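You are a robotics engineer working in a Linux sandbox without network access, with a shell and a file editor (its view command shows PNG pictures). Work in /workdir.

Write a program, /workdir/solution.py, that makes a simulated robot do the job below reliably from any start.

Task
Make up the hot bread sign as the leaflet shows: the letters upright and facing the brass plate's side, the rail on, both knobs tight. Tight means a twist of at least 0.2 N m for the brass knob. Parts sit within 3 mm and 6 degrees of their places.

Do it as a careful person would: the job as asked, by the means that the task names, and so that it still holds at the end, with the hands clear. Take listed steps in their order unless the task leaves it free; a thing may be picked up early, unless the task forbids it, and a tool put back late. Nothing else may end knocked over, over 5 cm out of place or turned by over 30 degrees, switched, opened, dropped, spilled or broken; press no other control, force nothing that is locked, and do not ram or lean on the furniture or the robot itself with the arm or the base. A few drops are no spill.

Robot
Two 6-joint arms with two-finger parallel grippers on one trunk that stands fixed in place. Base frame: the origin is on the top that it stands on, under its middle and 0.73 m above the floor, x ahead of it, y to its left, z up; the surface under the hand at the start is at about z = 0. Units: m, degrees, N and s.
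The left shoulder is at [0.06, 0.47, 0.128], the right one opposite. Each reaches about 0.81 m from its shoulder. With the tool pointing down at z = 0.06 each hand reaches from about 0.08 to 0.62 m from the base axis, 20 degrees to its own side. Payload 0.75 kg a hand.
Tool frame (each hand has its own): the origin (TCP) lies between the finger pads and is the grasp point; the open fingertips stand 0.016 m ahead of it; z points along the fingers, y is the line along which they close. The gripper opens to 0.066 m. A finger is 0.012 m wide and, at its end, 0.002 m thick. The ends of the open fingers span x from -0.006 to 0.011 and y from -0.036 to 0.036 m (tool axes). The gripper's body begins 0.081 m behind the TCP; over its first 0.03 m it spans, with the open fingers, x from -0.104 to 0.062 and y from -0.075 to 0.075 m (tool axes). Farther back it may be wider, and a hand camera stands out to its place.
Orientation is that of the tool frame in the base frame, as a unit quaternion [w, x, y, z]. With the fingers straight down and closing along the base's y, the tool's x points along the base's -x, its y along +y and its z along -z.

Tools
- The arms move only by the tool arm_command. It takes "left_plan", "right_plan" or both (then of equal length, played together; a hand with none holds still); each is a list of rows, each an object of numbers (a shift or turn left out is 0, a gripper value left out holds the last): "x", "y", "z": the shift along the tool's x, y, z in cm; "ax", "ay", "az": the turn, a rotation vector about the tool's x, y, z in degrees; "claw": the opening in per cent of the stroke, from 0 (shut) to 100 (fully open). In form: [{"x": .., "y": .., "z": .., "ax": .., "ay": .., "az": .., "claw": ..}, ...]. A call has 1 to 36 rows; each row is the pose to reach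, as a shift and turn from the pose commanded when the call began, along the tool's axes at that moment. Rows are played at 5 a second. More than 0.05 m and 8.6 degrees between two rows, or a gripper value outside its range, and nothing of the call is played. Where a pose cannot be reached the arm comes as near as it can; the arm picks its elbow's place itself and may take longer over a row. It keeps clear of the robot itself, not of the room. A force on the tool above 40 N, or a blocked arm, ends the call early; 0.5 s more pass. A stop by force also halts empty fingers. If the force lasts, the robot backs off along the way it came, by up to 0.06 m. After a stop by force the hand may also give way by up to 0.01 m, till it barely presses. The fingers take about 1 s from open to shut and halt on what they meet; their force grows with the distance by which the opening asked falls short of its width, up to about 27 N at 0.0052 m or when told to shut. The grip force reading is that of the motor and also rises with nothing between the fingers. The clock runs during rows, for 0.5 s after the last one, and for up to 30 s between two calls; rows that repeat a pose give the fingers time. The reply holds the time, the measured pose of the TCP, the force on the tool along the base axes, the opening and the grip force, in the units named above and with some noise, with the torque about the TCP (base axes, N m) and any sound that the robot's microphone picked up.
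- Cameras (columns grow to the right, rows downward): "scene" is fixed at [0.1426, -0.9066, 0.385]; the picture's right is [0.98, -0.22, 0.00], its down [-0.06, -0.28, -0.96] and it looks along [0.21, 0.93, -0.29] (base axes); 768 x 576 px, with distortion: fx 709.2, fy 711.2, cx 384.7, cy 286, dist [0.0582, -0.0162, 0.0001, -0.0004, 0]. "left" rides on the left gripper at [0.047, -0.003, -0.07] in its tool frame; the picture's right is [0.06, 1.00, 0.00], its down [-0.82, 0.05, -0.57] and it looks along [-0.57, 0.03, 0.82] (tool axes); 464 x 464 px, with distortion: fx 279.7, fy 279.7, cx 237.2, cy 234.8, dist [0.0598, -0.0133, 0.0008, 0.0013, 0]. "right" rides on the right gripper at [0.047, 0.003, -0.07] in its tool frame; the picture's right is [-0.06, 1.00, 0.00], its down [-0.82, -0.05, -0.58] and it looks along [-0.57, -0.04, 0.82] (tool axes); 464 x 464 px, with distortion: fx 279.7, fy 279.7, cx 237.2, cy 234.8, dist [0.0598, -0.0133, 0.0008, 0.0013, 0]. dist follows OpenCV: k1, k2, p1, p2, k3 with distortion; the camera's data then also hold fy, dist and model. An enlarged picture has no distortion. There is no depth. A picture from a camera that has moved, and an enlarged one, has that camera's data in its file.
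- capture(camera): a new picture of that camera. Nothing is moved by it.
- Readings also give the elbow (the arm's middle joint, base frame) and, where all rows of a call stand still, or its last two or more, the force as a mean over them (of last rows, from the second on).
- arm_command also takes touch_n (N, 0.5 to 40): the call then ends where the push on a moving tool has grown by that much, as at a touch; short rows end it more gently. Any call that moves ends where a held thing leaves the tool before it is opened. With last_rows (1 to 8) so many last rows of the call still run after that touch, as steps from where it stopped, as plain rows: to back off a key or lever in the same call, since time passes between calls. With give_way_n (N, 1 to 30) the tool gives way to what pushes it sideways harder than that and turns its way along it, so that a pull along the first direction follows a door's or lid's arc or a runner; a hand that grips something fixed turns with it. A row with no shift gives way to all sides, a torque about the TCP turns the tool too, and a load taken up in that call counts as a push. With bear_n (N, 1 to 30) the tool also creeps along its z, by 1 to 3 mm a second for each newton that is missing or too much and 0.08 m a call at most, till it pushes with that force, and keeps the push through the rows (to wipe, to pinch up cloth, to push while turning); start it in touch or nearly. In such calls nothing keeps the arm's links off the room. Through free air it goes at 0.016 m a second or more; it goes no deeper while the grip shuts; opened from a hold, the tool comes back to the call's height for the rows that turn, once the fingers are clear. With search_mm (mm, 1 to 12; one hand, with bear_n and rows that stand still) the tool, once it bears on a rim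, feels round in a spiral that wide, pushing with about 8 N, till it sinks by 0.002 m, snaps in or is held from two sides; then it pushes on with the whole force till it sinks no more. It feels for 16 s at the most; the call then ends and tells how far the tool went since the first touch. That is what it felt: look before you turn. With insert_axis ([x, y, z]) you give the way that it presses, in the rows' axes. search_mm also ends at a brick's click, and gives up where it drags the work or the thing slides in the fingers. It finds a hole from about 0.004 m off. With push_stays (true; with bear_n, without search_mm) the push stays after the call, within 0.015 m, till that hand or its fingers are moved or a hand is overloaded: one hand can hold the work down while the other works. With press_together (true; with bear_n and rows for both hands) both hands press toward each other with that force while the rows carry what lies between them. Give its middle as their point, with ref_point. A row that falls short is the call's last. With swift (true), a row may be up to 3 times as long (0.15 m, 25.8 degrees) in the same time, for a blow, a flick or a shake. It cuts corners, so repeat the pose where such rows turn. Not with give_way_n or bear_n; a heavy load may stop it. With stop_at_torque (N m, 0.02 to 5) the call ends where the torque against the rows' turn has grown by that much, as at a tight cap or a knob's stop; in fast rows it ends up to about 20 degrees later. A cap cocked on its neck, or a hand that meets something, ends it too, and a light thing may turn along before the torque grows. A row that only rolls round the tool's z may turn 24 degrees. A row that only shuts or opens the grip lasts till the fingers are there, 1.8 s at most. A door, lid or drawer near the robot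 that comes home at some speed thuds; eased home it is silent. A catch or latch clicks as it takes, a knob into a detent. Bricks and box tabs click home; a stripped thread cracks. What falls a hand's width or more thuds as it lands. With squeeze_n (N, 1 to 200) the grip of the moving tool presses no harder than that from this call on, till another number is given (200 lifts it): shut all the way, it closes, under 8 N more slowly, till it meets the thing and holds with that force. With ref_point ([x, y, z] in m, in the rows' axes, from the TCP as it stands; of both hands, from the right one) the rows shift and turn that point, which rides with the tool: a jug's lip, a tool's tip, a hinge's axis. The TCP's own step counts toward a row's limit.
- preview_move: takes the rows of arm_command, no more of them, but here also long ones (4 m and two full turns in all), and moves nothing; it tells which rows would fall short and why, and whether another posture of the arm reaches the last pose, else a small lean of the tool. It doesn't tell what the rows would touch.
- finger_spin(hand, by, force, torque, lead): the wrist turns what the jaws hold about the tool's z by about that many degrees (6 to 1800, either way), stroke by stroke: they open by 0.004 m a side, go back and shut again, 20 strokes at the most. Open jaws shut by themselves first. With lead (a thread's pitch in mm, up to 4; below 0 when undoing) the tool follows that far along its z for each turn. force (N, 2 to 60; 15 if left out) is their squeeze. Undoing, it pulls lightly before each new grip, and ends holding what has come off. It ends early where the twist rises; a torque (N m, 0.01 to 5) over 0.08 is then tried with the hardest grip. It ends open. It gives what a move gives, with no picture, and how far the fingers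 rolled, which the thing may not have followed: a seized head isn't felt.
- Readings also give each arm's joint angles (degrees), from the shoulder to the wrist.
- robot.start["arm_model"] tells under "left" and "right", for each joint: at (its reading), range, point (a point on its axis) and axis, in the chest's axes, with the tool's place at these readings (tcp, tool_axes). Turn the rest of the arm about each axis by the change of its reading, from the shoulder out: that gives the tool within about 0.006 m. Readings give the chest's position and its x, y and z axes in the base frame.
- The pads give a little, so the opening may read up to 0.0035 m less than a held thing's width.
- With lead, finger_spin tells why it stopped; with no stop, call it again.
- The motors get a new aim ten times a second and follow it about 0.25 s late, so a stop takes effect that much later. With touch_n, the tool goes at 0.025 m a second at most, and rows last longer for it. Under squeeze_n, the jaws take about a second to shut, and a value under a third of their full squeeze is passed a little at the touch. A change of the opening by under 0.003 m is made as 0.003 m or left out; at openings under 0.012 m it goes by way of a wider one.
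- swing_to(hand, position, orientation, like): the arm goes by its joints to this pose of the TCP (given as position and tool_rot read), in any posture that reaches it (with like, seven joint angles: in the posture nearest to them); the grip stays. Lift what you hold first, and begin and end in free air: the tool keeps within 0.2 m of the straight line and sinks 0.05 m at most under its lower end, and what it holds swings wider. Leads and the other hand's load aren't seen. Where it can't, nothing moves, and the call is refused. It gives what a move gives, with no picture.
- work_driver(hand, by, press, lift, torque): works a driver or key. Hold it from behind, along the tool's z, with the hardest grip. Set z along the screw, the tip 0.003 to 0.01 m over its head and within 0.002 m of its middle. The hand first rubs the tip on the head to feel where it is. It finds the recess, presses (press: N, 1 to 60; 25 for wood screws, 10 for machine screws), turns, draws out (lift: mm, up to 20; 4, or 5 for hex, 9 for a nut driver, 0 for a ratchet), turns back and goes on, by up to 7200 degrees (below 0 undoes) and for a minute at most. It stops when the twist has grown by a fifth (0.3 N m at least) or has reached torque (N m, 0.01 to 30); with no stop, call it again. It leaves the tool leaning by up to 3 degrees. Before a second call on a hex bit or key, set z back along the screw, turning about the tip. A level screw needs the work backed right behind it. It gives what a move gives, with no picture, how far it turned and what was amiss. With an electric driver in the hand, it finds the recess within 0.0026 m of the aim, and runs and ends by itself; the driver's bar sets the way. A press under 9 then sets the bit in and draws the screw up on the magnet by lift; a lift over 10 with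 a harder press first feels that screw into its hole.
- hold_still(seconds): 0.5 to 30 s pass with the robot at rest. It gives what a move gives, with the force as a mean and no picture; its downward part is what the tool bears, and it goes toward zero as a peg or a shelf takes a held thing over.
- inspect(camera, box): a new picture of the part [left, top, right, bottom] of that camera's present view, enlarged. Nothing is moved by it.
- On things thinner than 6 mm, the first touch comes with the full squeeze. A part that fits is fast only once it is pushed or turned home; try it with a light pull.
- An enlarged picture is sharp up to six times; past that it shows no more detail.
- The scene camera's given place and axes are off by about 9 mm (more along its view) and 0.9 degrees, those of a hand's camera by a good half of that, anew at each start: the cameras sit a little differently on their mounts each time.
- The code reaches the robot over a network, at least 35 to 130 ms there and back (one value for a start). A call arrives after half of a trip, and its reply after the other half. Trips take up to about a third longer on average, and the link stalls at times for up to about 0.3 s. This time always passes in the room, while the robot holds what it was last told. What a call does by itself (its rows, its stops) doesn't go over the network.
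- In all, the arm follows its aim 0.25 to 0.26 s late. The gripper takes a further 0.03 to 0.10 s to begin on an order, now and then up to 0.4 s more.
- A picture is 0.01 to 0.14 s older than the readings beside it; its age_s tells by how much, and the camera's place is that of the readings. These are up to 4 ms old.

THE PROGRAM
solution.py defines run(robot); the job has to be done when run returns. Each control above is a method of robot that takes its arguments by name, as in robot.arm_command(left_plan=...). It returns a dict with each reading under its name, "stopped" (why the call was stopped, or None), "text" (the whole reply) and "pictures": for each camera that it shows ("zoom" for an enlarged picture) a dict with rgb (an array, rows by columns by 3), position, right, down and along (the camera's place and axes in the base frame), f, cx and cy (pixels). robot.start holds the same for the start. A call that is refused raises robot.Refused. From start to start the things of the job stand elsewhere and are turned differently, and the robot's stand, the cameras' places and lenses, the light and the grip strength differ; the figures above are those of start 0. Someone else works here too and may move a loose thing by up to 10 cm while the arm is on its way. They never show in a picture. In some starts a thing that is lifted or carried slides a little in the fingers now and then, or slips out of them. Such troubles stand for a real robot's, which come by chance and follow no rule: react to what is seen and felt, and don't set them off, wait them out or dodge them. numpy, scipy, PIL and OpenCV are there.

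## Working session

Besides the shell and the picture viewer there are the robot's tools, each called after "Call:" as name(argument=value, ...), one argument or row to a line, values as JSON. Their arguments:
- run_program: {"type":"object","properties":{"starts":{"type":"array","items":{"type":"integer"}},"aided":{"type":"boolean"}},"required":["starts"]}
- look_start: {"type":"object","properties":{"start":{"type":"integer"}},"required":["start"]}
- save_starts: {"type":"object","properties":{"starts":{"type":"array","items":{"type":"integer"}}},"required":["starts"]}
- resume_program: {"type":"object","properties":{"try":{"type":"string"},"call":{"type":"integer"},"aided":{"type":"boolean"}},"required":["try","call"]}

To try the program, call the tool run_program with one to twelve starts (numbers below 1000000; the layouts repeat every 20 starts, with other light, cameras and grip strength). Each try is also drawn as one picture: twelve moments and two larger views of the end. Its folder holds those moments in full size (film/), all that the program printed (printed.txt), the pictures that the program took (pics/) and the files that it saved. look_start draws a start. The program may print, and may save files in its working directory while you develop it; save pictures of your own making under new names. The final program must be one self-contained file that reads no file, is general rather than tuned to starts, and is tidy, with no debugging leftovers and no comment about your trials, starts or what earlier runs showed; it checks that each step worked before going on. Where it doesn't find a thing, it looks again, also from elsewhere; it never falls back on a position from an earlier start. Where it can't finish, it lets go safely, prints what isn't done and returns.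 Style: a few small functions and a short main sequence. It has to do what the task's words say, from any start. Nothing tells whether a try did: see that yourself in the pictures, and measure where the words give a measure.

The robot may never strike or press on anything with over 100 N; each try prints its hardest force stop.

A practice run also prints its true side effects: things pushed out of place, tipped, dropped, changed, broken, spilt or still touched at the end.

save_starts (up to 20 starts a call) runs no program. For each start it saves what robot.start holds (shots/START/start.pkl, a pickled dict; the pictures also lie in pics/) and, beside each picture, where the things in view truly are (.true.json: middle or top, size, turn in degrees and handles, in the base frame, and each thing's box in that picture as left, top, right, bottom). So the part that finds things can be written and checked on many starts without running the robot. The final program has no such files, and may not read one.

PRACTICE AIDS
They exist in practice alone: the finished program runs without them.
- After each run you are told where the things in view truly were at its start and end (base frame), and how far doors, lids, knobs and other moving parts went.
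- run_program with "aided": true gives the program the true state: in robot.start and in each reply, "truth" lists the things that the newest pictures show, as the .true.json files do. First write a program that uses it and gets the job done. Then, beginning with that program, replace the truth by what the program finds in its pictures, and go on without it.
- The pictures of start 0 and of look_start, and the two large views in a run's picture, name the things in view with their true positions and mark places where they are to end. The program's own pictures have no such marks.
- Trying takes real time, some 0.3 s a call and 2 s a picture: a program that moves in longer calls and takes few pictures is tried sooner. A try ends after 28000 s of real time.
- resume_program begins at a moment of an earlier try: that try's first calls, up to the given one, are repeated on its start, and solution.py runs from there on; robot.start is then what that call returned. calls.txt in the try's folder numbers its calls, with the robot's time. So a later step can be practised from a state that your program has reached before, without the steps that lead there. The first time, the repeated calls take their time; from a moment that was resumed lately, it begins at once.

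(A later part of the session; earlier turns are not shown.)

```bash
cd /workdir && wc -l src/*.py && cat src/p1_math.py src/p3_arm.py
```

```text
   112 src/dev.py
     1 src/e0.py
    37 src/e1.py
    16 src/e10.py
    18 src/e11.py
     8 src/e12.py
    17 src/e13.py
    25 src/e14.py
    47 src/e15.py
    39 src/e2.py
    48 src/e3.py
    20 src/e4.py
     7 src/e5.py
    46 src/e6.py
    36 src/e7.py
    17 src/e8.py
    16 src/e9.py
    76 src/kin.py
    17 src/log.py
    15 src/mv0.py
   201 src/p1_math.py
   268 src/p2_shapes.py
   197 src/p3_arm.py
   209 src/p4_world.py
   169 src/p5_plan.py
   173 src/p6_find.py
   319 src/p7_job.py
    40 src/seed.py
   109 src/vis0.py
  2303 total
"""Makes up the hot bread sign: nine letter tiles, the rail, two knobs.

The hand cameras fit the known outlines of the parts. One Kalman filter turns these fits into the
places of the parts and the errors of both arms, and every grip and every seat is steered by it.
"""
from collections import Counter, namedtuple
from functools import lru_cache
from itertools import permutations, product

import cv2
import numpy as np
from scipy.spatial import ConvexHull
from scipy.spatial.transform import Rotation

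rad, deg, norm, inv = np.radians, np.degrees, np.linalg.norm, np.linalg.inv
MM = 0.001


class Trouble(Exception):
    """A step did not go as planned."""


# ---------------------------------------------------------------- poses

def pose(p=(0, 0, 0), r=(0, 0, 0)):
    T, r = np.eye(4), np.asarray(r, float)
    T[:3, :3] = r if r.ndim == 2 else cv2.Rodrigues(r)[0]
    T[:3, 3] = p
    return T


def shift(x=0.0, y=0.0, z=0.0):
    """A shift in mm."""
    return pose(np.array([x, y, z]) * MM)


def turn(x=0.0, y=0.0, z=0.0):
    """A turn in degrees."""
    return pose(r=rad([x, y, z]))


def apply(T, points):
    return np.asarray(points) @ T[:3, :3].T + T[:3, 3]


def rotvec(T):
    return Rotation.from_matrix(T[:3, :3]).as_rotvec()


def twist(x):
    """The pose reached by the small screw motion x (shift, then rotation vector)."""
    return pose(pose(r=x[3:] / 2)[:3, :3] @ x[:3], x[3:])


def untwist(T):
    r = rotvec(T)
    return np.r_[pose(r=-r / 2)[:3, :3] @ T[:3, 3], r]


def between(A, B, part):
    D = inv(A) @ B
    return A @ pose(D[:3, 3] * part, rotvec(D) * part)


def downward(x, y, z, yaw, tilt=0):
    """Tool pose with the fingers down and the camera looking toward yaw; tilt swings the fingers that way."""
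    return shift(x, y, z) @ turn(z=yaw) @ turn(y=180 - tilt)


def heading(T):
    return deg(np.arctan2(T[1, 0], T[0, 0]))


def rolled(T, like):
    """The pose T, turned about its level x axis until the same side is up as in the other pose."""
    return T @ turn(x=deg(np.arctan2(like[2, 1], like[2, 2]) - np.arctan2(T[2, 1], T[2, 2])))


def spread(mm, degrees):
    """Covariance of a pose from its standard deviations."""
    return np.diag(np.r_[np.broadcast_to(mm, 3) * MM, rad(np.broadcast_to(degrees, 3))] ** 2)


def carried(T, cov):
    """Rewrites the covariance of a pose from the frame T into the frame that T is given in."""
    R = T[:3, :3]
    A = np.block([[R, np.cross(T[:3, 3], R.T).T], [np.zeros((3, 3)), R]])
    return A @ cov @ A.T


# ---------------------------------------------------------------- kinematics

SIDE = {"left": 1, "right": -1}
ELBOW, FOREARM, HAND = np.array([0.05955, 0, 0.3]), 0.3, 0.1997
UPPER, CRANK, STRETCH = norm(ELBOW), np.arctan2(ELBOW[0], ELBOW[2]), 0.602


def shoulder(side):
    return np.array([0.06, 0.47 * SIDE[side], 0.128])


def forward(side, q):
    return (pose(shoulder(side), (0, 0, q[0])) @ pose(r=(0, q[1], 0)) @ pose(ELBOW, (0, q[2], 0))
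            @ pose((FOREARM, 0, 0), (q[3], 0, 0)) @ pose(r=(0, q[4] + np.pi / 2, 0))
            @ pose((0, 0, HAND), (0, 0, q[5])))


def wrist(side, T):
    return T[:3, 3] - HAND * T[:3, 2] - shoulder(side)


def inverse(side, T, most=UPPER + FOREARM - 1e-6):
    """Joint angles for a tool pose; the wrist comes no farther from the shoulder than the most given."""
    w = wrist(side, T)
    d = np.clip(norm(w), 0.05, most)
    waist = np.arctan2(w[1], w[0])
    lean = np.arctan2(norm(w[:2]), w[2]) - np.arccos((UPPER**2 + d**2 - FOREARM**2) / (2 * UPPER * d)) - CRANK
    bend = np.arccos((d**2 - UPPER**2 - FOREARM**2) / (2 * UPPER * FOREARM)) + CRANK - np.pi / 2
    R = pose(r=(0, -lean - bend, 0)) @ pose(r=(0, 0, -waist)) @ T
    return np.array([waist, lean, bend, np.arctan2(R[1, 2], -R[2, 2]), np.arccos(np.clip(R[0, 2], -1, 1)),
                     np.arctan2(R[0, 1], -R[0, 0])])


def gravity(q):
    """Rough torque (N m) of the arm's own weight on each joint."""
    hand = 0.5 * (np.cos(q[1] + q[2]) * np.cos(q[4]) - np.sin(q[1] + q[2]) * np.sin(q[4]) * np.cos(q[3]))
    fore = 2.96 * np.cos(q[1] + q[2]) + hand
    return np.array([0, 5.6 * np.sin(q[1] + CRANK) + fore, fore, -0.5 * np.sin(q[3]) * np.sin(q[4]), hand, 0])


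# ---------------------------------------------------------------- estimation

class Unknown:
    """Six uncertain numbers: a pose, or one value for each joint."""

    def __init__(self, value):
        self.value = value

    def move(self, x):
        self.value = self.value @ twist(x) if self.value.ndim == 2 else self.value + x


class Belief:
    """Kalman filter over a changing set of unknowns."""

    def __init__(self):
        self.items, self.cov = [], np.zeros((0, 0))

    def rows(self, item):
        k = 6 * self.items.index(item)
        return slice(k, k + 6)

    def loosen(self, item, cov):
        if item not in self.items:
            self.items.append(item)
            self.cov = np.pad(self.cov, (0, 6))
        self.cov[self.rows(item), self.rows(item)] += cov

    def fix(self, item):
        if item in self.items:
            self.cov = np.delete(np.delete(self.cov, self.rows(item), 0), self.rows(item), 1)
            self.items.remove(item)

    def checkpoint(self):
        """Gives a function that brings the belief back to what it is now."""
        items, values, cov = list(self.items), [item.value for item in self.items], self.cov.copy()

        def undo():
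            self.items, self.cov = list(items), cov.copy()
            for item, value in zip(items, values):
                item.value = value

        return undo

    def fade(self, item, keep, cov):
        """Forgets a part of what is known about a small pose error."""
        item.value = twist(keep * untwist(item.value))
        self.cov[self.rows(item)] *= keep
        self.cov[:, self.rows(item)] *= keep
        self.loosen(item, (1 - keep**2) * cov)

    def slope(self, model):
        back, columns = inv(model()), []
        for item, x in product(self.items, np.eye(6) * 1e-5):
            kept = item.value
            item.move(x)
            D = model() @ back
            columns.append(np.r_[D[:3, 3], D[2, 1], D[0, 2], D[1, 0]] / 1e-5)
            item.value = kept
        return np.array(columns).T

    def correct(self, model, J, fitted, information):
        """Takes over a pose that was fitted with this belief as its prior."""
        S = J @ self.cov @ J.T + 1e-12 * np.eye(6)
        gain = self.cov @ J.T @ inv(S)
        for _ in range(3):
            x = gain @ untwist(fitted @ inv(model()))
            for item in self.items:
                item.move(x[self.rows(item)])
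        self.cov -= gain @ (S - inv(inv(S) + information)) @ gain.T
        self.cov = (self.cov + self.cov.T) / 2


# ---------------------------------------------------------------- arms

STROKE = 0.066
STIFFNESS = np.array([43, 265, 227, 78, 37, 10.4])
PLAY = spread(1, 0.25)


class Arm:
    """One arm: where its tool truly is, and which aims take it to a wanted pose."""

    def __init__(self, side, belief):
        self.side, self.belief = side, belief
        self.offset, self.flex = Unknown(np.zeros(6)), Unknown(np.zeros(6))
        self.stand, self.play, self.mount, self.grip = (Unknown(np.eye(4)) for _ in range(4))
        belief.loosen(self.stand, carried(pose(shoulder(side)), spread(2, 0.3)))
        belief.loosen(self.offset, np.diag(rad([1.3, 1.0, 1.3, 2.5, 2.5, 3.5]) ** 2))
        belief.loosen(self.flex, np.diag(rad([0.01, 0.08, 0.2, 0.5, 0.5, 0.01]) ** 2))
        belief.loosen(self.play, PLAY)
        belief.loosen(self.mount, spread((3.5, 3.5, 7), 0.4))
        self.q = self.width = self.torque = self.aim = self.goal = self.lens = self.load = None
        self.knows_fingers = False
        self.drive, self.trim, self.push = np.zeros(6), np.zeros((2, 6)), np.zeros(3)

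    def pose(self, q=None):
        q = self.q if q is None else q
        bent = q + self.offset.value + self.flex.value * gravity(q)
        return self.stand.value @ forward(self.side, bent) @ self.play.value

    def tip(self):
        """The pose of the part that the hand holds or is about to take; without one, that of the tool."""
        return self.pose() @ self.grip.value

    def joints(self, T):
        """The readings at which the tip truly has this pose."""
        tool = inv(self.stand.value) @ T @ inv(self.play.value @ self.grip.value)
        q = inverse(self.side, tool, STRETCH) - self.offset.value
        return q - self.flex.value * gravity(q)

    def read(self, reply):
        w, x, y, z = reply[self.side + "_tool_rot"]
        q = inverse(self.side, pose(reply[self.side + "_position"], Rotation.from_quat([x, y, z, w]).as_matrix()))
        if self.q is not None:
            self.belief.fade(self.play, np.exp(-norm(q - self.q)), PLAY)
        self.q, self.width = q, reply[self.side + "_width"]
        self.torque = -forward(self.side, q)[:3, 2] @ reply[self.side + "_wrist_torque"]

    def lead(self, q):
        """How far the aim has to lie beyond q to make up for sag and for friction."""
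        load = gravity(q)
        sag = rad([0, 0.17, 0.45, 0, 0, 0]) + rad([0, 0.195, 0, 0.5, 0.8, 0]) * load
        friction = rad([0.13, 0.58, 0.4, 0.14, 0.18, 0.22]) + rad([0, 0.1, 0, 0, 0, 0]) * np.abs(load)
        return friction * self.drive - sag + (self.trim * np.clip([self.drive, -self.drive], 0, 1)).sum(0)

    def aims(self, path, push=(0, 0, 0)):
        """Poses to command so that the joints follow this path while the fingertips come to push so hard (N)."""
        tips = [apply(forward(self.side, self.q + d), (0, 0, 0.04)) for d in np.eye(7, 6) * 1e-5]
        give = (np.array(tips[:6]) - tips[6]) / 1e-5 / STIFFNESS[:, None]
        self.drive, self.goal, out = np.zeros(6), self.q, []
        for q, force in zip(path, np.linspace(self.push, push, len(path) + 1)[1:]):
            self.drive, self.goal, self.push = (self.drive + (q - self.goal) / rad(0.08)).clip(-1, 1), q, force
            out.append(forward(self.side, q + self.lead(q) + give @ force))
        return out

    def learn(self):
        """Corrects the lead by what the last move through free air fell short."""
        short = (self.goal - self.q).clip(-0.01, 0.01)
        self.trim += 0.5 * short * np.array([self.drive > 0.9, self.drive < -0.9])

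    def way(self, T):
        """How far the tool has to go to bring the tip to T, with turns counted in."""
        D = inv(self.pose()) @ T @ inv(self.grip.value)
        return max(norm(D[:3, 3]), 0.2 * norm(rotvec(D)))

    def miss(self, T):
        """How many mm the part is off the pose T just beyond the fingertips, along the axes of T."""
        point = apply(inv(self.grip.value), (0, 0, 0.03))
        return (apply(inv(T) @ self.tip(), point) - point) / MM


def as_row(D):
    return dict(zip(("x", "y", "z", "ax", "ay", "az"), map(float, [*D[:3, 3] * 100, *deg(rotvec(D))])))


def row_length(D):
    """A move as a multiple of the longest row allowed."""
    only_rolls = np.allclose(D[:3, 2:], np.eye(4)[:3, 2:], atol=1e-9)
    return max(norm(D[:3, 3]) / 0.049, norm(rotvec(D)) / rad(23 if only_rolls else 8.4))


def subdivided(steps):
    """Puts rows in between so that no hand's row is too long; each step holds one pose for each hand."""
    out = []
    for before, after in zip(steps, steps[1:]):
        count = int(max(row_length(inv(A) @ B) for A, B in zip(before, after))) + 1
        out += [[between(A, B, (k + 1) / count) for A, B in zip(before, after)] for k in range(count)]
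    return out


class Rig:
    """Both arms and the calls that move them."""

    def __init__(self, robot, belief):
        self.robot = robot
        self.arms = [Arm(side, belief) for side in SIDE]
        self.call(lambda: robot.start)
        self.anchor()

    def call(self, control, **arguments):
        try:
            reply = control(**arguments)
        except self.robot.Refused as refusal:
            raise Trouble(f"a call was refused: {refusal}") from None
        for arm in self.arms:
            arm.read(reply)
        return reply

    def anchor(self):
        """Commands the present poses outright, since rows count from the commanded pose."""
        for arm in self.arms:
            arm.aim = arm.aims([arm.q])[0]
            x, y, z, w = Rotation.from_matrix(arm.aim[:3, :3]).as_quat().tolist()
            a, s = deg(arm.q).tolist(), -SIDE[arm.side]
            self.call(self.robot.swing_to, hand=arm.side, position=arm.aim[:3, 3].tolist(), orientation=[w, x, y, z],
                      like=[s * a[0], a[1], 0, a[2] + 90, s * a[3], a[4], s * a[5]])

    def follow(self, paths, opening=None, push=None, **options):
        """Plays one joint path for each arm given. With push, even a nil one, the hands may be in touch."""
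        count = max(map(len, paths.values()))
        aims = [[arm.aim] + arm.aims(path + path[-1:] * (count - len(path)), (0, 0, 0) if push is None else push)
                for arm, path in paths.items()]
        rows = subdivided(list(zip(*aims)))
        claw = {} if opening is None else {"claw": float(100 * opening / STROKE)}
        for k in range(0, len(rows), 36):
            for i, arm in enumerate(paths):
                options[arm.side + "_plan"] = [as_row(inv(arm.aim) @ row[i]) | claw for row in rows[k:k + 36]]
                arm.aim = rows[k:k + 36][-1][i]
            stopped = self.call(self.robot.arm_command, **options)["stopped"]
            if stopped:
                break
        if stopped or any(np.abs(arm.goal - arm.q).max() > rad(6) for arm in paths):
            self.anchor()
            raise Trouble(f"the arm fell short: {stopped}")
        for arm in paths if push is None else ():
            arm.learn()

    def glide(self, goals, step, **options):
        count = int(max(arm.way(T) for arm, T in goals.items()) / (step * MM)) + 1
        self.follow({arm: [arm.joints(between(arm.tip(), T, (k + 1) / count)) for k in range(count)]
                     for arm, T in goals.items()}, **options)

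    def move(self, arms, T, step=20, **options):
        """Takes the tip of each arm straight to T, in rows of so many mm."""
        self.glide(dict.fromkeys(arms, T), step, **options)

    def lift(self, arms, by, step=20, **options):
        self.glide({arm: by @ arm.tip() for arm in arms}, step, **options)

    def back(self, arms, mm, T=None, **options):
        """Draws each hand back along its fingers, from where it is or from where its tip would be at T."""
        self.glide({arm: pose(-mm * MM * arm.pose()[:3, 2]) @ (arm.tip() if T is None else T) for arm in arms},
                   15, **options)

    def sweep(self, arm, T, **options):
        """Takes the tip to T by turning every joint about evenly, without a dip on the way."""
        end = arm.joints(T)
        count = int(norm((end - arm.q) * (1.5, 1.3, 1, 1, 1, 1)) / rad(7)) + 2
        path = np.array([forward(arm.side, q) for q in np.linspace(arm.q, end, count)])
        path[:, 2, 3] = np.linspace(path[0, 2, 3], path[-1, 2, 3], count)
        self.follow({arm: [inverse(arm.side, P) for P in path[1:]]}, **options)

    def clears_body(self, arm, T):
        """Asks whether the tool may come down to T, with a little to spare, without meeting the robot itself."""
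        T = between(pose(T[:3, 3]), pose(shoulder(arm.side)), 0.03) @ pose(r=T[:3, :3]) @ arm.grip.value
        path = [*np.linspace(arm.q, arm.joints(shift(z=150) @ T), 5), arm.joints(shift(z=-5) @ T)]
        rows = [as_row(inv(arm.aim) @ forward(arm.side, q)) for q in path]
        return "robot's body" not in self.robot.preview_move(**{arm.side + "_plan": rows})["text"]

    def settle(self, arms, T, within, tries=5):
        """Moves until each tip is within so many mm of T."""
        for _ in range(tries):
            off = [arm for arm in arms if norm(arm.miss(T) / within) > 1 or arm.way(T) > 0.005]
            if off:
                self.move(off, T, step=8)

    def stay(self, arms, push=(0, 0, 0), **options):
        self.follow({arm: [arm.q] * 4 for arm in arms}, push=push, **options)

    def roll(self, arm, degrees):
        """Rolls the wrist alone."""
        rows = [{"az": float(a)} for a in np.linspace(0, degrees, int(abs(degrees) / 23.5) + 2)[1:]]
        arm.aim = arm.aim @ turn(z=degrees)
        stopped = self.call(self.robot.arm_command, **{arm.side + "_plan": rows})["stopped"]
        if stopped:
            self.anchor()
            raise Trouble(f"the wrist was stopped: {stopped}")
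```

```bash
cd /workdir && cat src/p4_world.py src/p5_plan.py
```

```text
# ---------------------------------------------------------------- the things on the table

def holds_of(grips):
    """One-handed holds. A hold gives, for each hand, the tool's pose in the part's frame."""
    return [{side: grip} for grip in grips for side in SIDE]


def rail_grips(xs, rolls=(0, 90, 180, 270), ends=(0, 180)):
    """Grips from these sides of the rail, straight or tilted, with the lowest corner of the fingertips at x."""
    return [turn(z=end) @ shift(z=8) @ turn(x=roll) @ downward(x, 0, -5.5, 0, tilt) @ shift(-9, 0, -16)
            for x, roll, end, tilt in product(xs, rolls, ends, (0, 30))]


class Thing:
    """Something on the table (no holder), in another thing or in a hand.

    It is sought as a patch (length, width and height above the table) of its tint (hue, the hue's spread,
    saturation). Its rests are the poses in which it may lie there, give or take its slack. Its flips look the
    same but for a mark on one face; marked() rates a picture of that face, above 1 where the mark is there.
    """
    name, shape, slack, flips = "robot", FIXTURES, spread((30, 30, 0.2), (0.05, 0.05, 10)), ()
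    least_share, oriented = 0.65, True

    def __init__(self):
        self.holder, self.place, self.last_seen, self.failed_holds = None, Unknown(None), [], []

    def pose(self):
        return self.holder.pose() @ self.place.value if self.holder else self.place.value

    def centre(self):
        return apply(self.pose(), self.shape.middle)

    def root(self):
        return self.holder if isinstance(self.holder, Thing) else self

    def known(self):
        return self.root().place.value is not None


class Base(Thing):
    name, shape, tint, patch = "base", BASE, (30, 12, 0.32), (424, 80, 22)
    rests = flips = [turn(), turn(z=180)]
    face, face_size = shift(0, -38, 14.5), (170, 26)

    def marked(self, rgb):
        red, green, blue = np.log(rgb + 6).T
        yellow = 2 * green - red - blue
        return (np.median(yellow[70:-70, 14:-14]) - np.median(yellow[np.r_[:20, -20:0], 14:-14])) / 0.15


class Rack(Thing):
    name, shape, tint, patch = "letter rack", RACK, (54, 8, 0.39), (150, 122, 22)
    rests, least_share = RACK.lying(*(turn(z=yaw) for yaw in range(0, 360, 90))), 0.76


class Rest(Thing):
    name, shape, tint, patch = "rail rest", REST, (54, 8, 0.39), (260, 72, 6)
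    rests = REST.lying(turn())


class Leaflet(Thing):
    name, shape, tint, patch = "leaflet", LEAFLET, (42, 20, 0.17), (290, 40, 141)
    rests, slack = [turn(z=yaw) @ shift(-50, -80) for yaw in (0, 180)], spread((30, 30, 2), (1, 1, 10))
    least_share = 0.52


class Part(Thing):
    """A thing that goes into the base, where it sinks by its depth once it is aimed within its aim (mm)."""
    lift, handovers, dragging_holds = shift(z=60), [], []


class Tile(Part):
    name, shape, tint, patch = "tile", TILE, (72, 22, 0.09), (58, 32, 8)
    rests = TILE.lying(turn())
    seating_holds = holds_of(downward(0, 0, 50, yaw, tilt) @ shift(x=-3) for yaw in (0, 180) for tilt in (0, 12, 22))
    holds = seating_holds + holds_of(downward(0, 0, z, yaw + flip, tilt) @ shift(x=-3) for flip in (0, 180)
                                     for z, yaw, tilt in ((48, 0, -22), (58, 90, 0)))
    depth, aim = BASE_TOP - SLOT_FLOOR, 0.45
    face, face_size, letter = shift(0, -4, 32), (32, 44), None


class Rail(Part):
    name, shape, tint, patch = "rail", RAIL, (34, 12, 0.36), (416, 28, 20)
    rests = RAIL.lying(turn(), turn(x=90)) + [shift(z=REST_TOP)]
    seating_holds = [{side: turn(z=yaw + 90 * SIDE[side]) @ downward(-x, 0, 18.5, 0) for side, x in zip(SIDE, xs)}
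                     for yaw in (90, 270) for xs in product((152, 176, 194), repeat=2)]
    holds = seating_holds + holds_of(rail_grips([-4], [0]))
    dragging_holds = holds_of(rail_grips([-190, -140, 140, 190]))
    handovers = [(grip, turn(z=end) @ downward(18, 0, 18.5, yaw)) for end, yaw in product((0, 180), repeat=2)
                 for grip in rail_grips([-24], (90, 180, 270), [end])]
    depth, aim, lift = POST_TIP - POST_SHOULDER, 0.6, shift(-40, 0, 120)
    flips, face, face_size = [turn(), shift(z=16) @ turn(x=180)], turn(x=90), (100, 30)

    def marked(self, rgb):
        profile = np.log(rgb + 6).mean((1, 2))
        return np.abs(profile[4:] + profile[:-4] - 2 * profile[2:-2])[13:-13].max() / 0.25


class Knob(Part):
    name, shape, tint, patch = "knob", KNOB, (74, 7, 0.6), (24, 24, 14)
    rests = KNOB.lying(turn())
    seating_holds = holds_of(downward(0, 0, 21, yaw) for yaw in range(0, 360, 30))
    holds = holds_of(downward(0, 0, 14, yaw, tilt) @ shift(z=-7)
                     for yaw in range(0, 360, 30) for tilt in (0, 25, -25))
    depth, aim = 5.5, 0.6


PUSHED, SLIPPED = spread((8, 8, 0), (0, 0, 3)), spread((3, 0.7, 5), (2, 9, 2))


class World:
    """What is known about the things, and the looking that keeps it true."""

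    def __init__(self, robot):
        self.belief = Belief()
        self.rig = Rig(robot, self.belief)
        self.base, self.rail, self.rest, self.leaflet = Base(), Rail(), Rest(), Leaflet()
        self.racks, self.knobs, self.tiles = [Rack(), Rack()], [Knob(), Knob()], [Tile() for _ in range(12)]
        self.things = [Thing(), self.base, self.rail, self.rest, self.leaflet, *self.racks, *self.knobs, *self.tiles]
        self.put(self.things[0], None, np.eye(4))
        for tile, (rack, seat) in zip(self.tiles, product(self.racks, RACK_SEATS)):
            self.put(tile, rack, shift(*seat))

    def poses(self, but=None):
        return {thing: thing.pose() for thing in self.things if thing.known() and thing is not but}

    def put(self, thing, holder, place, cov=None):
        """Notes a thing's place; without cov it counts as exact."""
        self.belief.fix(thing.place)
        thing.holder, thing.place = holder, Unknown(place)
        if cov is not None:
            self.doubt(thing, cov)

    def lose(self, thing):
        thing.last_seen = [thing.centre() * (1, 1, 0)]
        self.put(thing, None, None)

    def doubt(self, thing, cov):
        """Allows for a move along the holder's axes; in a hand, turns are about the grasp point."""
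        place = thing.place.value
        frame = inv(place) if isinstance(thing.holder, Arm) else pose(thing.shape.middle, place[:3, :3].T)
        self.belief.loosen(thing.place, carried(frame, cov))

    def look(self, arm, box=None):
        """A new picture, or an enlarged part of one; its camera() gives the best guess of where it was taken."""
        if box:
            view = View(self.rig.robot.inspect(camera=arm.side, box=box)["pictures"]["zoom"])
        else:
            view = View(self.rig.robot.capture(camera=arm.side)["pictures"][arm.side])
        if arm.lens is None:
            arm.lens = inv(forward(arm.side, arm.q)) @ view.reading
        q = arm.q = inverse(arm.side, view.reading @ inv(arm.lens))
        view.arm, view.camera = arm, lambda: arm.pose(q) @ arm.lens @ arm.mount.value
        if not arm.knows_fingers:
            fit, accept = self.measure(view, lambda: inv(arm.lens @ arm.mount.value), lambda T: finger_edges(arm.width))
            if fit.share > 0.7:
                accept()
                arm.knows_fingers = True
        if arm.load:
            arm.load.holder, arm.load.place = arm, arm.grip
        for hand in self.rig.arms:
            palm = [] if hand is arm else [np.multiply(corners, MM) for corners in PALM_PARTS]
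            for corners in [finger_corners(hand.width, s) for s in (-1, 1)] + palm:
                view.blank(view.clear, inv(view.camera()) @ hand.pose(), corners)
        return view

    def outline(self, thing, T):
        """The edge samples that a camera sees of a thing and of what sits snugly in it, in the thing's frame."""
        eye, out = inv(T)[:3, 3], []
        frames = {other: inv(thing.pose()) @ P for other, P in self.poses().items()}
        for part in [thing] + [tile for tile in self.tiles if tile.holder is thing]:
            E = part.shape.edges.copy()
            E[:, :15] = (E[:, :15].reshape(-1, 3) @ frames[part][:3, :3].T).reshape(-1, 15)
            E[:, POINT] += frames[part][:3, 3]
            a, b = (((eye - E[:, POINT]) * E[:, face]).sum(1) > 0 for face in (FACE_A, FACE_B))
            out.append(E[a != b])
        E = np.vstack(out)
        for other, frame in frames.items():
            E = E[~other.shape.hides(apply(inv(frame), E[:, POINT]), apply(inv(frame), eye))]
        return E

    def measure(self, view, model, outline, scatter=None):
        """Fits the pose that model() foretells. Gives the fit and a function that takes it into the belief."""
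        J, prior = self.belief.slope(model), model()
        cov = J @ self.belief.cov @ J.T + 1e-12 * np.eye(6)
        scatter = cov if scatter is None else carried(prior, scatter)
        fit = view.search(outline, prior, cov, scatter)
        return fit, lambda: self.belief.correct(model, J, twist(fit.x) @ prior, fit.information)

    def fit(self, view, thing, scatter=None):
        return self.measure(view, lambda: inv(view.camera()) @ thing.pose(), lambda T: self.outline(thing, T), scatter)

    def sees(self, view, thing):
        """Fits a thing in a fresh picture. Where it fits clearly better some way off, it has moved."""
        least = thing.least_share - 0.15
        fit, accept = self.fit(view, thing)
        if fit.count and fit.share < 0.85:
            undo = self.belief.checkpoint()
            self.doubt(thing.root(), SLIPPED if isinstance(thing.holder, Arm) else PUSHED)
            wide, accept_wide = self.fit(view, thing)
            if merit(wide) > max(merit(fit), least) + 0.08 and evidence(wide) > evidence(fit) + 5:
                fit, accept = wide, accept_wide
            else:
                undo()
        if merit(fit) >= least:
            accept()
        return merit(fit) >= least


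# ---------------------------------------------------------------- planning

LIMITS = rad([(-115, -85, -88, -150, -95, -165), (115, 66, 80, 150, 120, 165)])
CARRY_HEIGHT = 0.195


def excess(value, easy, most):
    """A cost that is nil up to the easy value, one at the most that will do and endless beyond."""
    part = np.maximum((value - easy) / (most - easy), 0)
    return np.where(part > 1, np.inf, part**2)


def span(part, grip):
    """The part's width between the fingers."""
    return round(float(part.shape.size[np.abs(grip[:3, 1]).argmax()]), 3)


def opening_for(part, grip):
    return min(span(part, grip) + 0.018, 0.038)


def clearance(shape, T, obstacles):
    gaps = [0.05]
    for other, place in obstacles.items():
        D = inv(place) @ T
        if norm(apply(D, shape.middle) - other.shape.middle) < (norm(shape.size) + norm(other.shape.size)) / 2:
            gaps += [other.shape.gaps(apply(D, shape.points)).min(), shape.gaps(apply(inv(D), other.shape.points)).min()]
    return min(gaps)


def strain(side, T, obstacles, opening=STROKE, lift=np.eye(4)):
    """How awkward a tool pose is; endless where it is out of reach or too near something."""
    cost = excess(max(norm(wrist(side, T)), norm(wrist(side, lift @ T))), 0.51, 0.572)
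    cost += excess(apply(T, PALM)[:, 2].min(), 0.03, 0.008) + 6 * (1 + T[2, 2])
    if cost < np.inf:
        cost += excess(inverse(side, T), 0.6 * LIMITS, LIMITS).sum()
    if cost < np.inf:
        cost += excess(clearance(hand_shape(opening), T, obstacles), 0.02, 0.0015)
    return float(cost)


def effort(part, hold, T, obstacles):
    """The strain of holding a part at T."""
    return sum(strain(side, T @ grip, obstacles, opening_for(part, grip), part.lift) for side, grip in hold.items())


def picking_effort(world, part, hold, obstacles):
    """The effort of a hold where the part lies. Holds that have failed, or that leave the fingers little play, count more."""
    cost = effort(part, hold, part.pose(), obstacles) + sum(hold is failed for failed in part.failed_holds)
    cost += 3 * any(span(part, grip) > 0.03 for grip in hold.values())
    for arm in world.rig.arms:
        near = cost < np.inf and arm.side in hold and norm(part.centre() - shoulder(arm.side)) < 0.26
        if near and not world.rig.clears_body(arm, part.pose() @ hold[arm.side]):
            return np.inf
    return cost


def free_spots(part, obstacles):
    """Poses on the table between the arms where the part may be put down, each with a cost."""
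    spots = []
    places = np.array(list(product(range(90, 440, 15), range(-150, 151, 15), [0]))) * MM
    far = np.max([norm(places - shoulder(side), axis=1) for side in SIDE], axis=0)
    for yaw, rest in product(range(0, 360, 30), part.rests[:1]):
        T = turn(z=yaw) @ rest
        points = places[:, None] + apply(T, part.shape.points[::3])
        room = np.min([other.shape.gaps(apply(inv(P), points)).min(1) for other, P in obstacles.items()], axis=0)
        costs = excess(room, 0.04, 0.008) + 2 * far
        for _ in range(6):
            k = costs.argmin()
            spots.append((costs[k], pose(places[k]) @ T))
            costs[norm(places - places[k], axis=1) < 0.04] = np.inf
    return spots


def cheapest(options, extra):
    """Of options that begin with a cost, the best one once extra(option) is added to that; None if none will do."""
    best, least = None, np.inf
    for option in sorted(options, key=lambda option: option[0]):
        cost = option[0] + extra(option) if option[0] < least else np.inf
        if cost < least:
            best, least = (cost, *option[1:]), cost
    return best


def ways_to(part, holds, goals, obstacles):
    """For each hold that gets the part to one of the goals: the cost, the hold and the best goal."""
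    found = [(hold, cheapest(goals, lambda goal: effort(part, hold, goal[1], obstacles))) for hold in holds]
    return [(goal[0], hold, goal[1]) for hold, goal in found if goal]


def route(world, part, seats):
    """How to hold the part and where to take it next: to one of the seats, or else to a stop on the way there."""
    obstacles = world.poses(but=part)
    ways = ways_to(part, part.seating_holds, [(0, T) for T in seats], obstacles)
    for stops in range(3):
        way = cheapest(ways, lambda way: picking_effort(world, part, way[1], obstacles))
        if way:
            return way[1], way[2], stops
        onward = [(cost, T, cheapest(ways, lambda way: effort(part, way[1], T, obstacles)))
                  for cost, T in free_spots(part, obstacles) if cost < np.inf]
        ways = ways_to(part, part.holds, [(cost + way[0], T) for cost, T, way in onward if way], obstacles)
    return None


def meeting(world, part):
    """How one hand picks up a part that is not upright, how the other takes it over, and where."""
    obstacles, options = world.poses(but=part), []
    places = [shift(x, 0, 230) @ turn(z=yaw) @ turn(x=roll)
              for x, yaw, roll in product((250, 290), (0, 180), (-90, -45, 45, 90))]
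    for (first, second), (giver, taker) in product(part.handovers, permutations(SIDE)):
        cost = picking_effort(world, part, {giver: first}, obstacles)
        options += [(cost, {giver: first}, {taker: second}, T) for T in places]
    best = cheapest(options, lambda option: effort(part, option[1] | option[2], option[3], obstacles))
    return best and best[1:]


def slide(world, part):
    """How to hold a part that is hemmed in, and where to slide it along the table so that it can be lifted."""
    obstacles, start, goals = world.poses(but=part), part.pose(), []
    least = min(clearance(part.shape, start, obstacles), 0.008) - 0.002
    holds = part.holds + holds_of(first for first, _ in part.handovers)
    for along, across in product(range(-180, 181, 60), (-60, -15, 0, 15, 60)):
        T = pose(apply(turn(z=heading(start)), (along * MM, across * MM, 0))) @ start
        gaps = [clearance(part.shape, between(start, T, k / 6), obstacles) for k in range(1, 7)]
        if min(gaps) > least and part.centre()[2] < 0.02:
            goals.append((min(effort(part, hold, T, obstacles) for hold in holds) - 20 * np.mean(gaps), T))
    ways = ways_to(part, part.dragging_holds, goals, obstacles)
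    best = cheapest(ways, lambda way: picking_effort(world, part, way[1], obstacles))
    return best and best[1:]


# ---------------------------------------------------------------- getting about

def raised(arm, T):
    """The tip pose T, lifted as far as it takes to pass over everything and drawn in to stay within reach."""
    tool = T @ inv(arm.grip.value)
    tool[2, 3] = max(tool[2, 3], CARRY_HEIGHT)
    return forward(arm.side, inverse(arm.side, tool, 0.57)) @ arm.grip.value


def fly(rig, arm, T, **options):
    if arm.way(raised(arm, arm.tip())) > 0.02:
        rig.move([arm], raised(arm, arm.tip()), step=25)
    rig.sweep(arm, raised(arm, T), **options)


def park(rig, but=()):
    for arm in rig.arms:
        T = downward(260, 490 * SIDE[arm.side], 300, 0) @ arm.grip.value
        if arm not in but and arm.way(T) > 0.05:
            fly(rig, arm, T)


def gaze(world, point, yaws, arms=None, height=400, slants=range(6, 60, 10), off_axis=16, cost=lambda eye: 0):
    """Takes a picture of a point, looking toward one of the yaws at one of the slants; None if no hand can."""
    obstacles, options = {thing: T for thing, T in world.poses().items() if not isinstance(thing.holder, Arm)}, []
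    for arm, yaw, slant in product(arms or world.rig.arms, yaws, slants):
        eye = pose((*point[:2], height * MM)) @ turn(z=yaw) @ shift(x=(point[2] / MM - height) * np.tan(rad(slant)))
        T = eye @ downward(0, 0, 0, 0, slant - off_axis) @ shift(-47, 0, 70)
        options.append((cost(eye[:3, 3]) + arm.way(T @ arm.grip.value), arm, T))
    best = cheapest(options, lambda option: strain(option[1].side, option[2], obstacles))
    if best is None:
        return None
    _, arm, T = best
    park(world.rig, but=[arm])
    fly(world.rig, arm, T @ arm.grip.value, opening=None if arm.load else STROKE)
    return world.look(arm)
```

```bash
cd /workdir && cat src/p7_job.py
```

```text
# ---------------------------------------------------------------- handling parts

GENTLY = dict(push=(0, 0, 0))


def watch(world, arm, thing):
    """Measures where a thing is now, and makes sure that it has not been moved."""
    before, view = apply(thing.pose(), thing.shape.points), world.look(arm)
    if not world.sees(view, thing) or norm(apply(thing.pose(), thing.shape.points) - before, axis=1).max() > 0.008:
        raise Trouble(f"the {thing.name} is no longer where it was")


def gripping(arm):
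    return abs(arm.width - span(arm.load, inv(arm.grip.value))) < 0.004


def check_grip(arms):
    if not all(map(gripping, arms)):
        raise Trouble(f"the fingers do not hold the {arms[0].load.name}")


def reach(world, part, hold):
    """Brings the open fingers round a part, looking at it on the way."""
    rig, landmark = world.rig, part.holder if isinstance(part.holder, Rack) else part
    arms = [arm for arm in rig.arms if arm.side in hold]
    park(rig, but=[arms[0], part.holder])
    for arm in arms:
        grip = hold[arm.side]
        arm.grip = Unknown(inv(grip))
        fly(rig, arm, part.pose() @ grip @ shift(z=-90) @ inv(grip), opening=opening_for(part, grip))
        watch(world, arm, landmark)
    rig.back(arms, 35, part.pose())
    for arm in arms:
        watch(world, arm, landmark)
    rig.settle(arms, part.pose(), (1, 1, 1.5))
    return arms


def shut(world, arms, part):
    """Shuts the fingers on a part, which centres it between them."""
    world.rig.stay(arms, opening=0)
    T = part.pose()
    world.belief.fix(part.place)
    for arm in arms:
        off = (inv(arm.pose()) @ T @ inv(arm.grip.value))[:3, 3]
        arm.load, arm.grip = part, Unknown(pose(off * (1, 0, 1)) @ arm.grip.value)
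        part.holder, part.place = arm, arm.grip
        world.doubt(part, spread((1, 0.6, 1), (1, 1.5, 0.7)))
    check_grip(arms)


def let_go(world, arms):
    world.rig.stay(arms, opening=opening_for(arms[0].load, inv(arms[0].grip.value)))
    for arm in arms:
        world.belief.fix(arm.grip)
        arm.load = None


def take(world, part, hold):
    """Grips a part, lifts it clear and measures how it sits in the fingers."""
    part.failed_holds.append(hold)
    arms = reach(world, part, hold)
    shut(world, arms, part)
    world.rig.lift(arms, shift(z=25), 5, **GENTLY)
    world.rig.lift(arms, shift(z=-25) @ part.lift)
    check_grip(arms)
    part.failed_holds.pop()
    for arm in arms:
        world.sees(world.look(arm), part)
    return arms


def carry(rig, arms, T):
    if len(arms) == 1:
        fly(rig, arms[0], T)
    rig.move(arms, T)
    check_grip(arms)


def set_down(world, arms, T):
    rig, part = world.rig, arms[0].load
    carry(rig, arms, part.lift @ T)
    for above in (part.lift, shift(z=15)):
        rig.settle(arms, above @ T, 4)
        for arm in arms:
            view = world.look(arm)
            world.sees(view, world.base)
            world.sees(view, part)
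    rig.settle(arms, shift(z=4) @ T, 1.5)
    rig.move(arms, shift(z=-2) @ T, 1.5, **GENTLY)
    let_go(world, arms)
    world.put(part, None, T, spread((2, 2, 0.2), (0.1, 0.1, 2)))
    rig.back(arms, 40)


def put_aside(world, arms):
    """Stands the part on a free spot; the rail may also go on its rest."""
    part, hold = arms[0].load, {arm.side: inv(arm.grip.value) for arm in arms}
    obstacles = world.poses(but=part)
    spots = free_spots(part, obstacles)
    if part is world.rail and world.rest.known():
        spots += [(0, world.rest.pose() @ shift(z=REST_TOP) @ turn(z=yaw)) for yaw in (0, 180)]
    spot = cheapest(spots, lambda spot: effort(part, hold, spot[1], obstacles)
                    + min(effort(part, next_hold, spot[1], obstacles) for next_hold in part.seating_holds))
    if spot is None:
        raise Trouble(f"there is no room to put the {part.name} down")
    set_down(world, arms, spot[1])


def drag(world, part, hold, T):
    arms = reach(world, part, hold)
    shut(world, arms, part)
    world.rig.move(arms, shift(z=1) @ T, 6, **GENTLY)
    let_go(world, arms)
    world.put(part, None, T, PUSHED)
    world.rig.back(arms, 60)
    world.sees(world.look(arms[0]), part)


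def turn_upright(world, part, first, second, T):
    """One hand lifts a part that lies on its side or back. The other takes it over by its top and puts it down."""
    rig, lying = world.rig, part.pose()
    giver = take(world, part, first)
    carry(rig, giver, rolled(T, lying))
    rig.move(giver, T)
    taker = reach(world, part, second)
    shut(world, taker, part)
    let_go(world, giver)
    rig.back(giver, 90)
    park(rig, but=taker)
    rig.move(taker, rolled(T, np.eye(4)))
    put_aside(world, taker)


# ---------------------------------------------------------------- making up the sign

NUDGES = [(0, 0), (0, 0), (-1, 0), (1, 0), (0, 1), (0, -1), (-1, -1), (1, 1), (-1, 1), (1, -1), (-2, 0), (2, 0)]
JOLTED, WORKED_LOOSE = spread((0.5, 0.5, 0), (0, 0, 0.2)), spread((0.3, 0.2, 0.5), (0.7, 1, 0.3))
SEATED = spread((0.3, 0.3, 0.7), 0.3)


def insert(world, arms, seat):
    """Lowers the part into its seat in the base. Where it lands on the rim, it is lifted and aimed anew."""
    rig, base, part = world.rig, world.base, arms[0].load

    def mouth(x, y, z):
        return base.pose() @ shift(x, y, z + part.depth) @ seat

    def sunk():
        return min(-arm.miss(mouth(0, 0, 0))[2] for arm in arms)

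    def take_aim():
        check_grip(arms)
        world.doubt(base, JOLTED)
        for arm in arms:
            view = world.look(arm)
            world.sees(view, base)
            if part is not world.rail:  # whose edges do not show against the base
                world.doubt(part, WORKED_LOOSE)
                world.sees(view, part)

    carry(rig, arms, mouth(0, 0, 55))
    world.doubt(base, JOLTED)
    for arm in arms:
        watch(world, arm, base)
    take_aim()
    for nudge in NUDGES:
        rig.settle(arms, mouth(*nudge, 6), (1, 1, 2), tries=2)
        take_aim()
        rig.settle(arms, mouth(*nudge, 2), (part.aim, part.aim, 1.5))
        rig.move(arms, mouth(*nudge, -5.5), 1.5, **GENTLY)
        if sunk() > 3.5:
            rig.move(arms, mouth(*nudge, -part.depth - 2), 2.5, **GENTLY)
            if sunk() > part.depth - 2.5:
                return check_grip(arms)
        rig.lift(arms, shift(z=sunk() + 6), 4, **GENTLY)
    raise Trouble(f"the {part.name} does not go in")


def bring(world, part, hold, goal, stops):
    """Takes a part to a stop on the table, or into the base, where it is then checked."""
    seat = inv(world.base.pose()) @ goal
    arms = take(world, part, hold)
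    if stops:
        set_down(world, arms, goal)
        return
    insert(world, arms, seat)
    let_go(world, arms)
    world.put(part, world.base, seat, SEATED)
    world.doubt(world.base, JOLTED)
    world.rig.back(arms, 40)
    for arm in arms:
        watch(world, arm, part)


def install(world, part, seats):
    """Brings a part into one of its seats, after freeing it, righting it and gripping it anew as need be."""
    for _ in range(6):
        if part.holder is world.base:
            return world.belief.fix(part.place)
        locate(world, [world.base, part.root()])
        if plan := meeting(world, part):
            turn_upright(world, part, *plan)
        elif plan := route(world, part, [world.base.pose() @ seat for seat in seats]):
            bring(world, part, *plan)
        elif plan := slide(world, part):
            drag(world, part, *plan)
        else:
            break
    raise Trouble(f"the {part.name} cannot be gripped where it lies")


def stroke(rig, arm):
    """Turns the knob as far as the wrist goes, pressing on it. Tells whether the twist shows it to be tight."""
    twists = [0] * 4
    rig.stay([arm], opening=0)
    rig.stay([arm], push=(0, 0, -7))
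    while arm.q[5] < rad(140) and (min(twists[-4:]) < 0.1 or np.mean(twists[-4:]) < 0.26):
        rig.roll(arm, 6 if twists[-1] > 0.13 else 22)
        twists.append(arm.torque)
    return arm.q[5] < rad(140)


def tighten(world, knob):
    """Screws a knob down its post, gripping it anew for each stroke."""
    rig, base, post = world.rig, world.base, knob.place.value[:2, 3]
    hold = route(world, knob, [knob.pose()])[0]
    world.doubt(knob, SEATED)
    [arm] = reach(world, knob, hold)
    for _ in range(12):
        rig.roll(arm, -158 - deg(arm.q[5]))
        place = inv(base.pose()) @ arm.tip()
        world.put(knob, base, pose((*post, knob.place.value[2, 3])) @ turn(z=heading(place)), SEATED)
        world.doubt(base, JOLTED)
        watch(world, arm, knob)
        rig.settle([arm], knob.pose(), (0.6, 0.6, 1.2), tries=4)
        height = arm.tip()[2, 3]
        tight = stroke(rig, arm)
        knob.place.value = shift(z=np.clip((arm.tip()[2, 3] - height) / MM, -0.85, 0)) @ knob.place.value
        rig.stay([arm], opening=opening_for(knob, hold[arm.side]))
        if tight and knob.place.value[2, 3] < (RAIL_TOP + 2.5) * MM:
            return rig.back([arm], 40)
    raise Trouble("the knob does not come tight")


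def draw_back(world):
    """Gets the hands away from whatever they touch. A part that is no longer between the fingers is lost."""
    rig = world.rig
    for arm in rig.arms:
        part = arm.load
        if part and not gripping(arm):
            let_go(world, [arm])
            if not any(other.load is part for other in rig.arms):
                world.lose(part)
        elif not part:
            rig.stay([arm], opening=min(arm.width + 0.01, STROKE))
    rig.back(rig.arms, 50)


def review(world, thing):
    """Looks whether a thing is where it is thought to be. A long one may seem so when it is not, and is sought anew."""
    holding = [arm for arm in world.rig.arms if arm.load is thing]
    if holding:
        put_aside(world, holding)
    elif thing.known():
        views = (gaze(world, thing.centre(), range(yaw, yaw + 120, 30), height=300) for yaw in (-60, 60, 180))
        if thing.holder is None and thing.shape.size[0] > 0.1 or not any(v and world.sees(v, thing) for v in views):
            world.lose(thing)
    locate(world, [thing.root()])


def persist(world, step, *arguments):
    """Does a step. After a failure it frees the hands, looks at the things anew and tries again."""
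    parts = arguments[:1]
    for attempt in range(8):
        try:
            if attempt:
                draw_back(world)
                for thing in dict.fromkeys([*set(parts) & {world.rail}, world.base, *(p.root() for p in parts), *parts]):
                    review(world, thing)
            return step(world, *arguments)
        except Trouble as trouble:
            print("Setback:", trouble)
    raise Trouble("too many setbacks")


def survey(world):
    """Finds the things on the table and reads the letters."""
    locate(world, [world.base])
    for arm in world.rig.arms:
        calibrate(world, arm)
    find(world, [world.leaflet, world.rail, world.rest, *world.racks, *world.knobs])
    locate(world, [world.rail, *world.racks, *world.knobs])
    for rack in world.racks:
        read_rack(world, rack)
    if Counter(WORD) - Counter(tile.letter for tile in world.tiles):
        for rack in world.racks:
            world.lose(rack)
        raise Trouble("some letters were not found")


def run(robot):
    world = World(robot)
    try:
        persist(world, survey)
        for letter, x in zip(WORD, SLOT_X):
            seat = shift(x, 0, SLOT_FLOOR)
            tiles = [tile for tile in world.tiles if tile.letter == letter and tile.holder is not world.base]
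            persist(world, install, min(tiles, key=lambda tile: norm(tile.centre() - (world.base.pose() @ seat)[:3, 3])), [seat])
        persist(world, install, world.rail, [shift(z=POST_SHOULDER + 0.5) @ turn(z=yaw) for yaw in (0, 180)])
        posts = sorted((-POST_X, POST_X), key=lambda x: (world.base.pose() @ shift(x))[1, 3])
        for knob, x in zip(sorted(world.knobs, key=lambda knob: knob.centre()[1]), posts):
            persist(world, install, knob, [shift(x, 0, POST_TIP - knob.depth) @ turn(z=yaw) for yaw in ANY_YAW])
            persist(world, tighten, knob)
        park(world.rig)
    except Trouble as trouble:
        print("Not done:", trouble)
```

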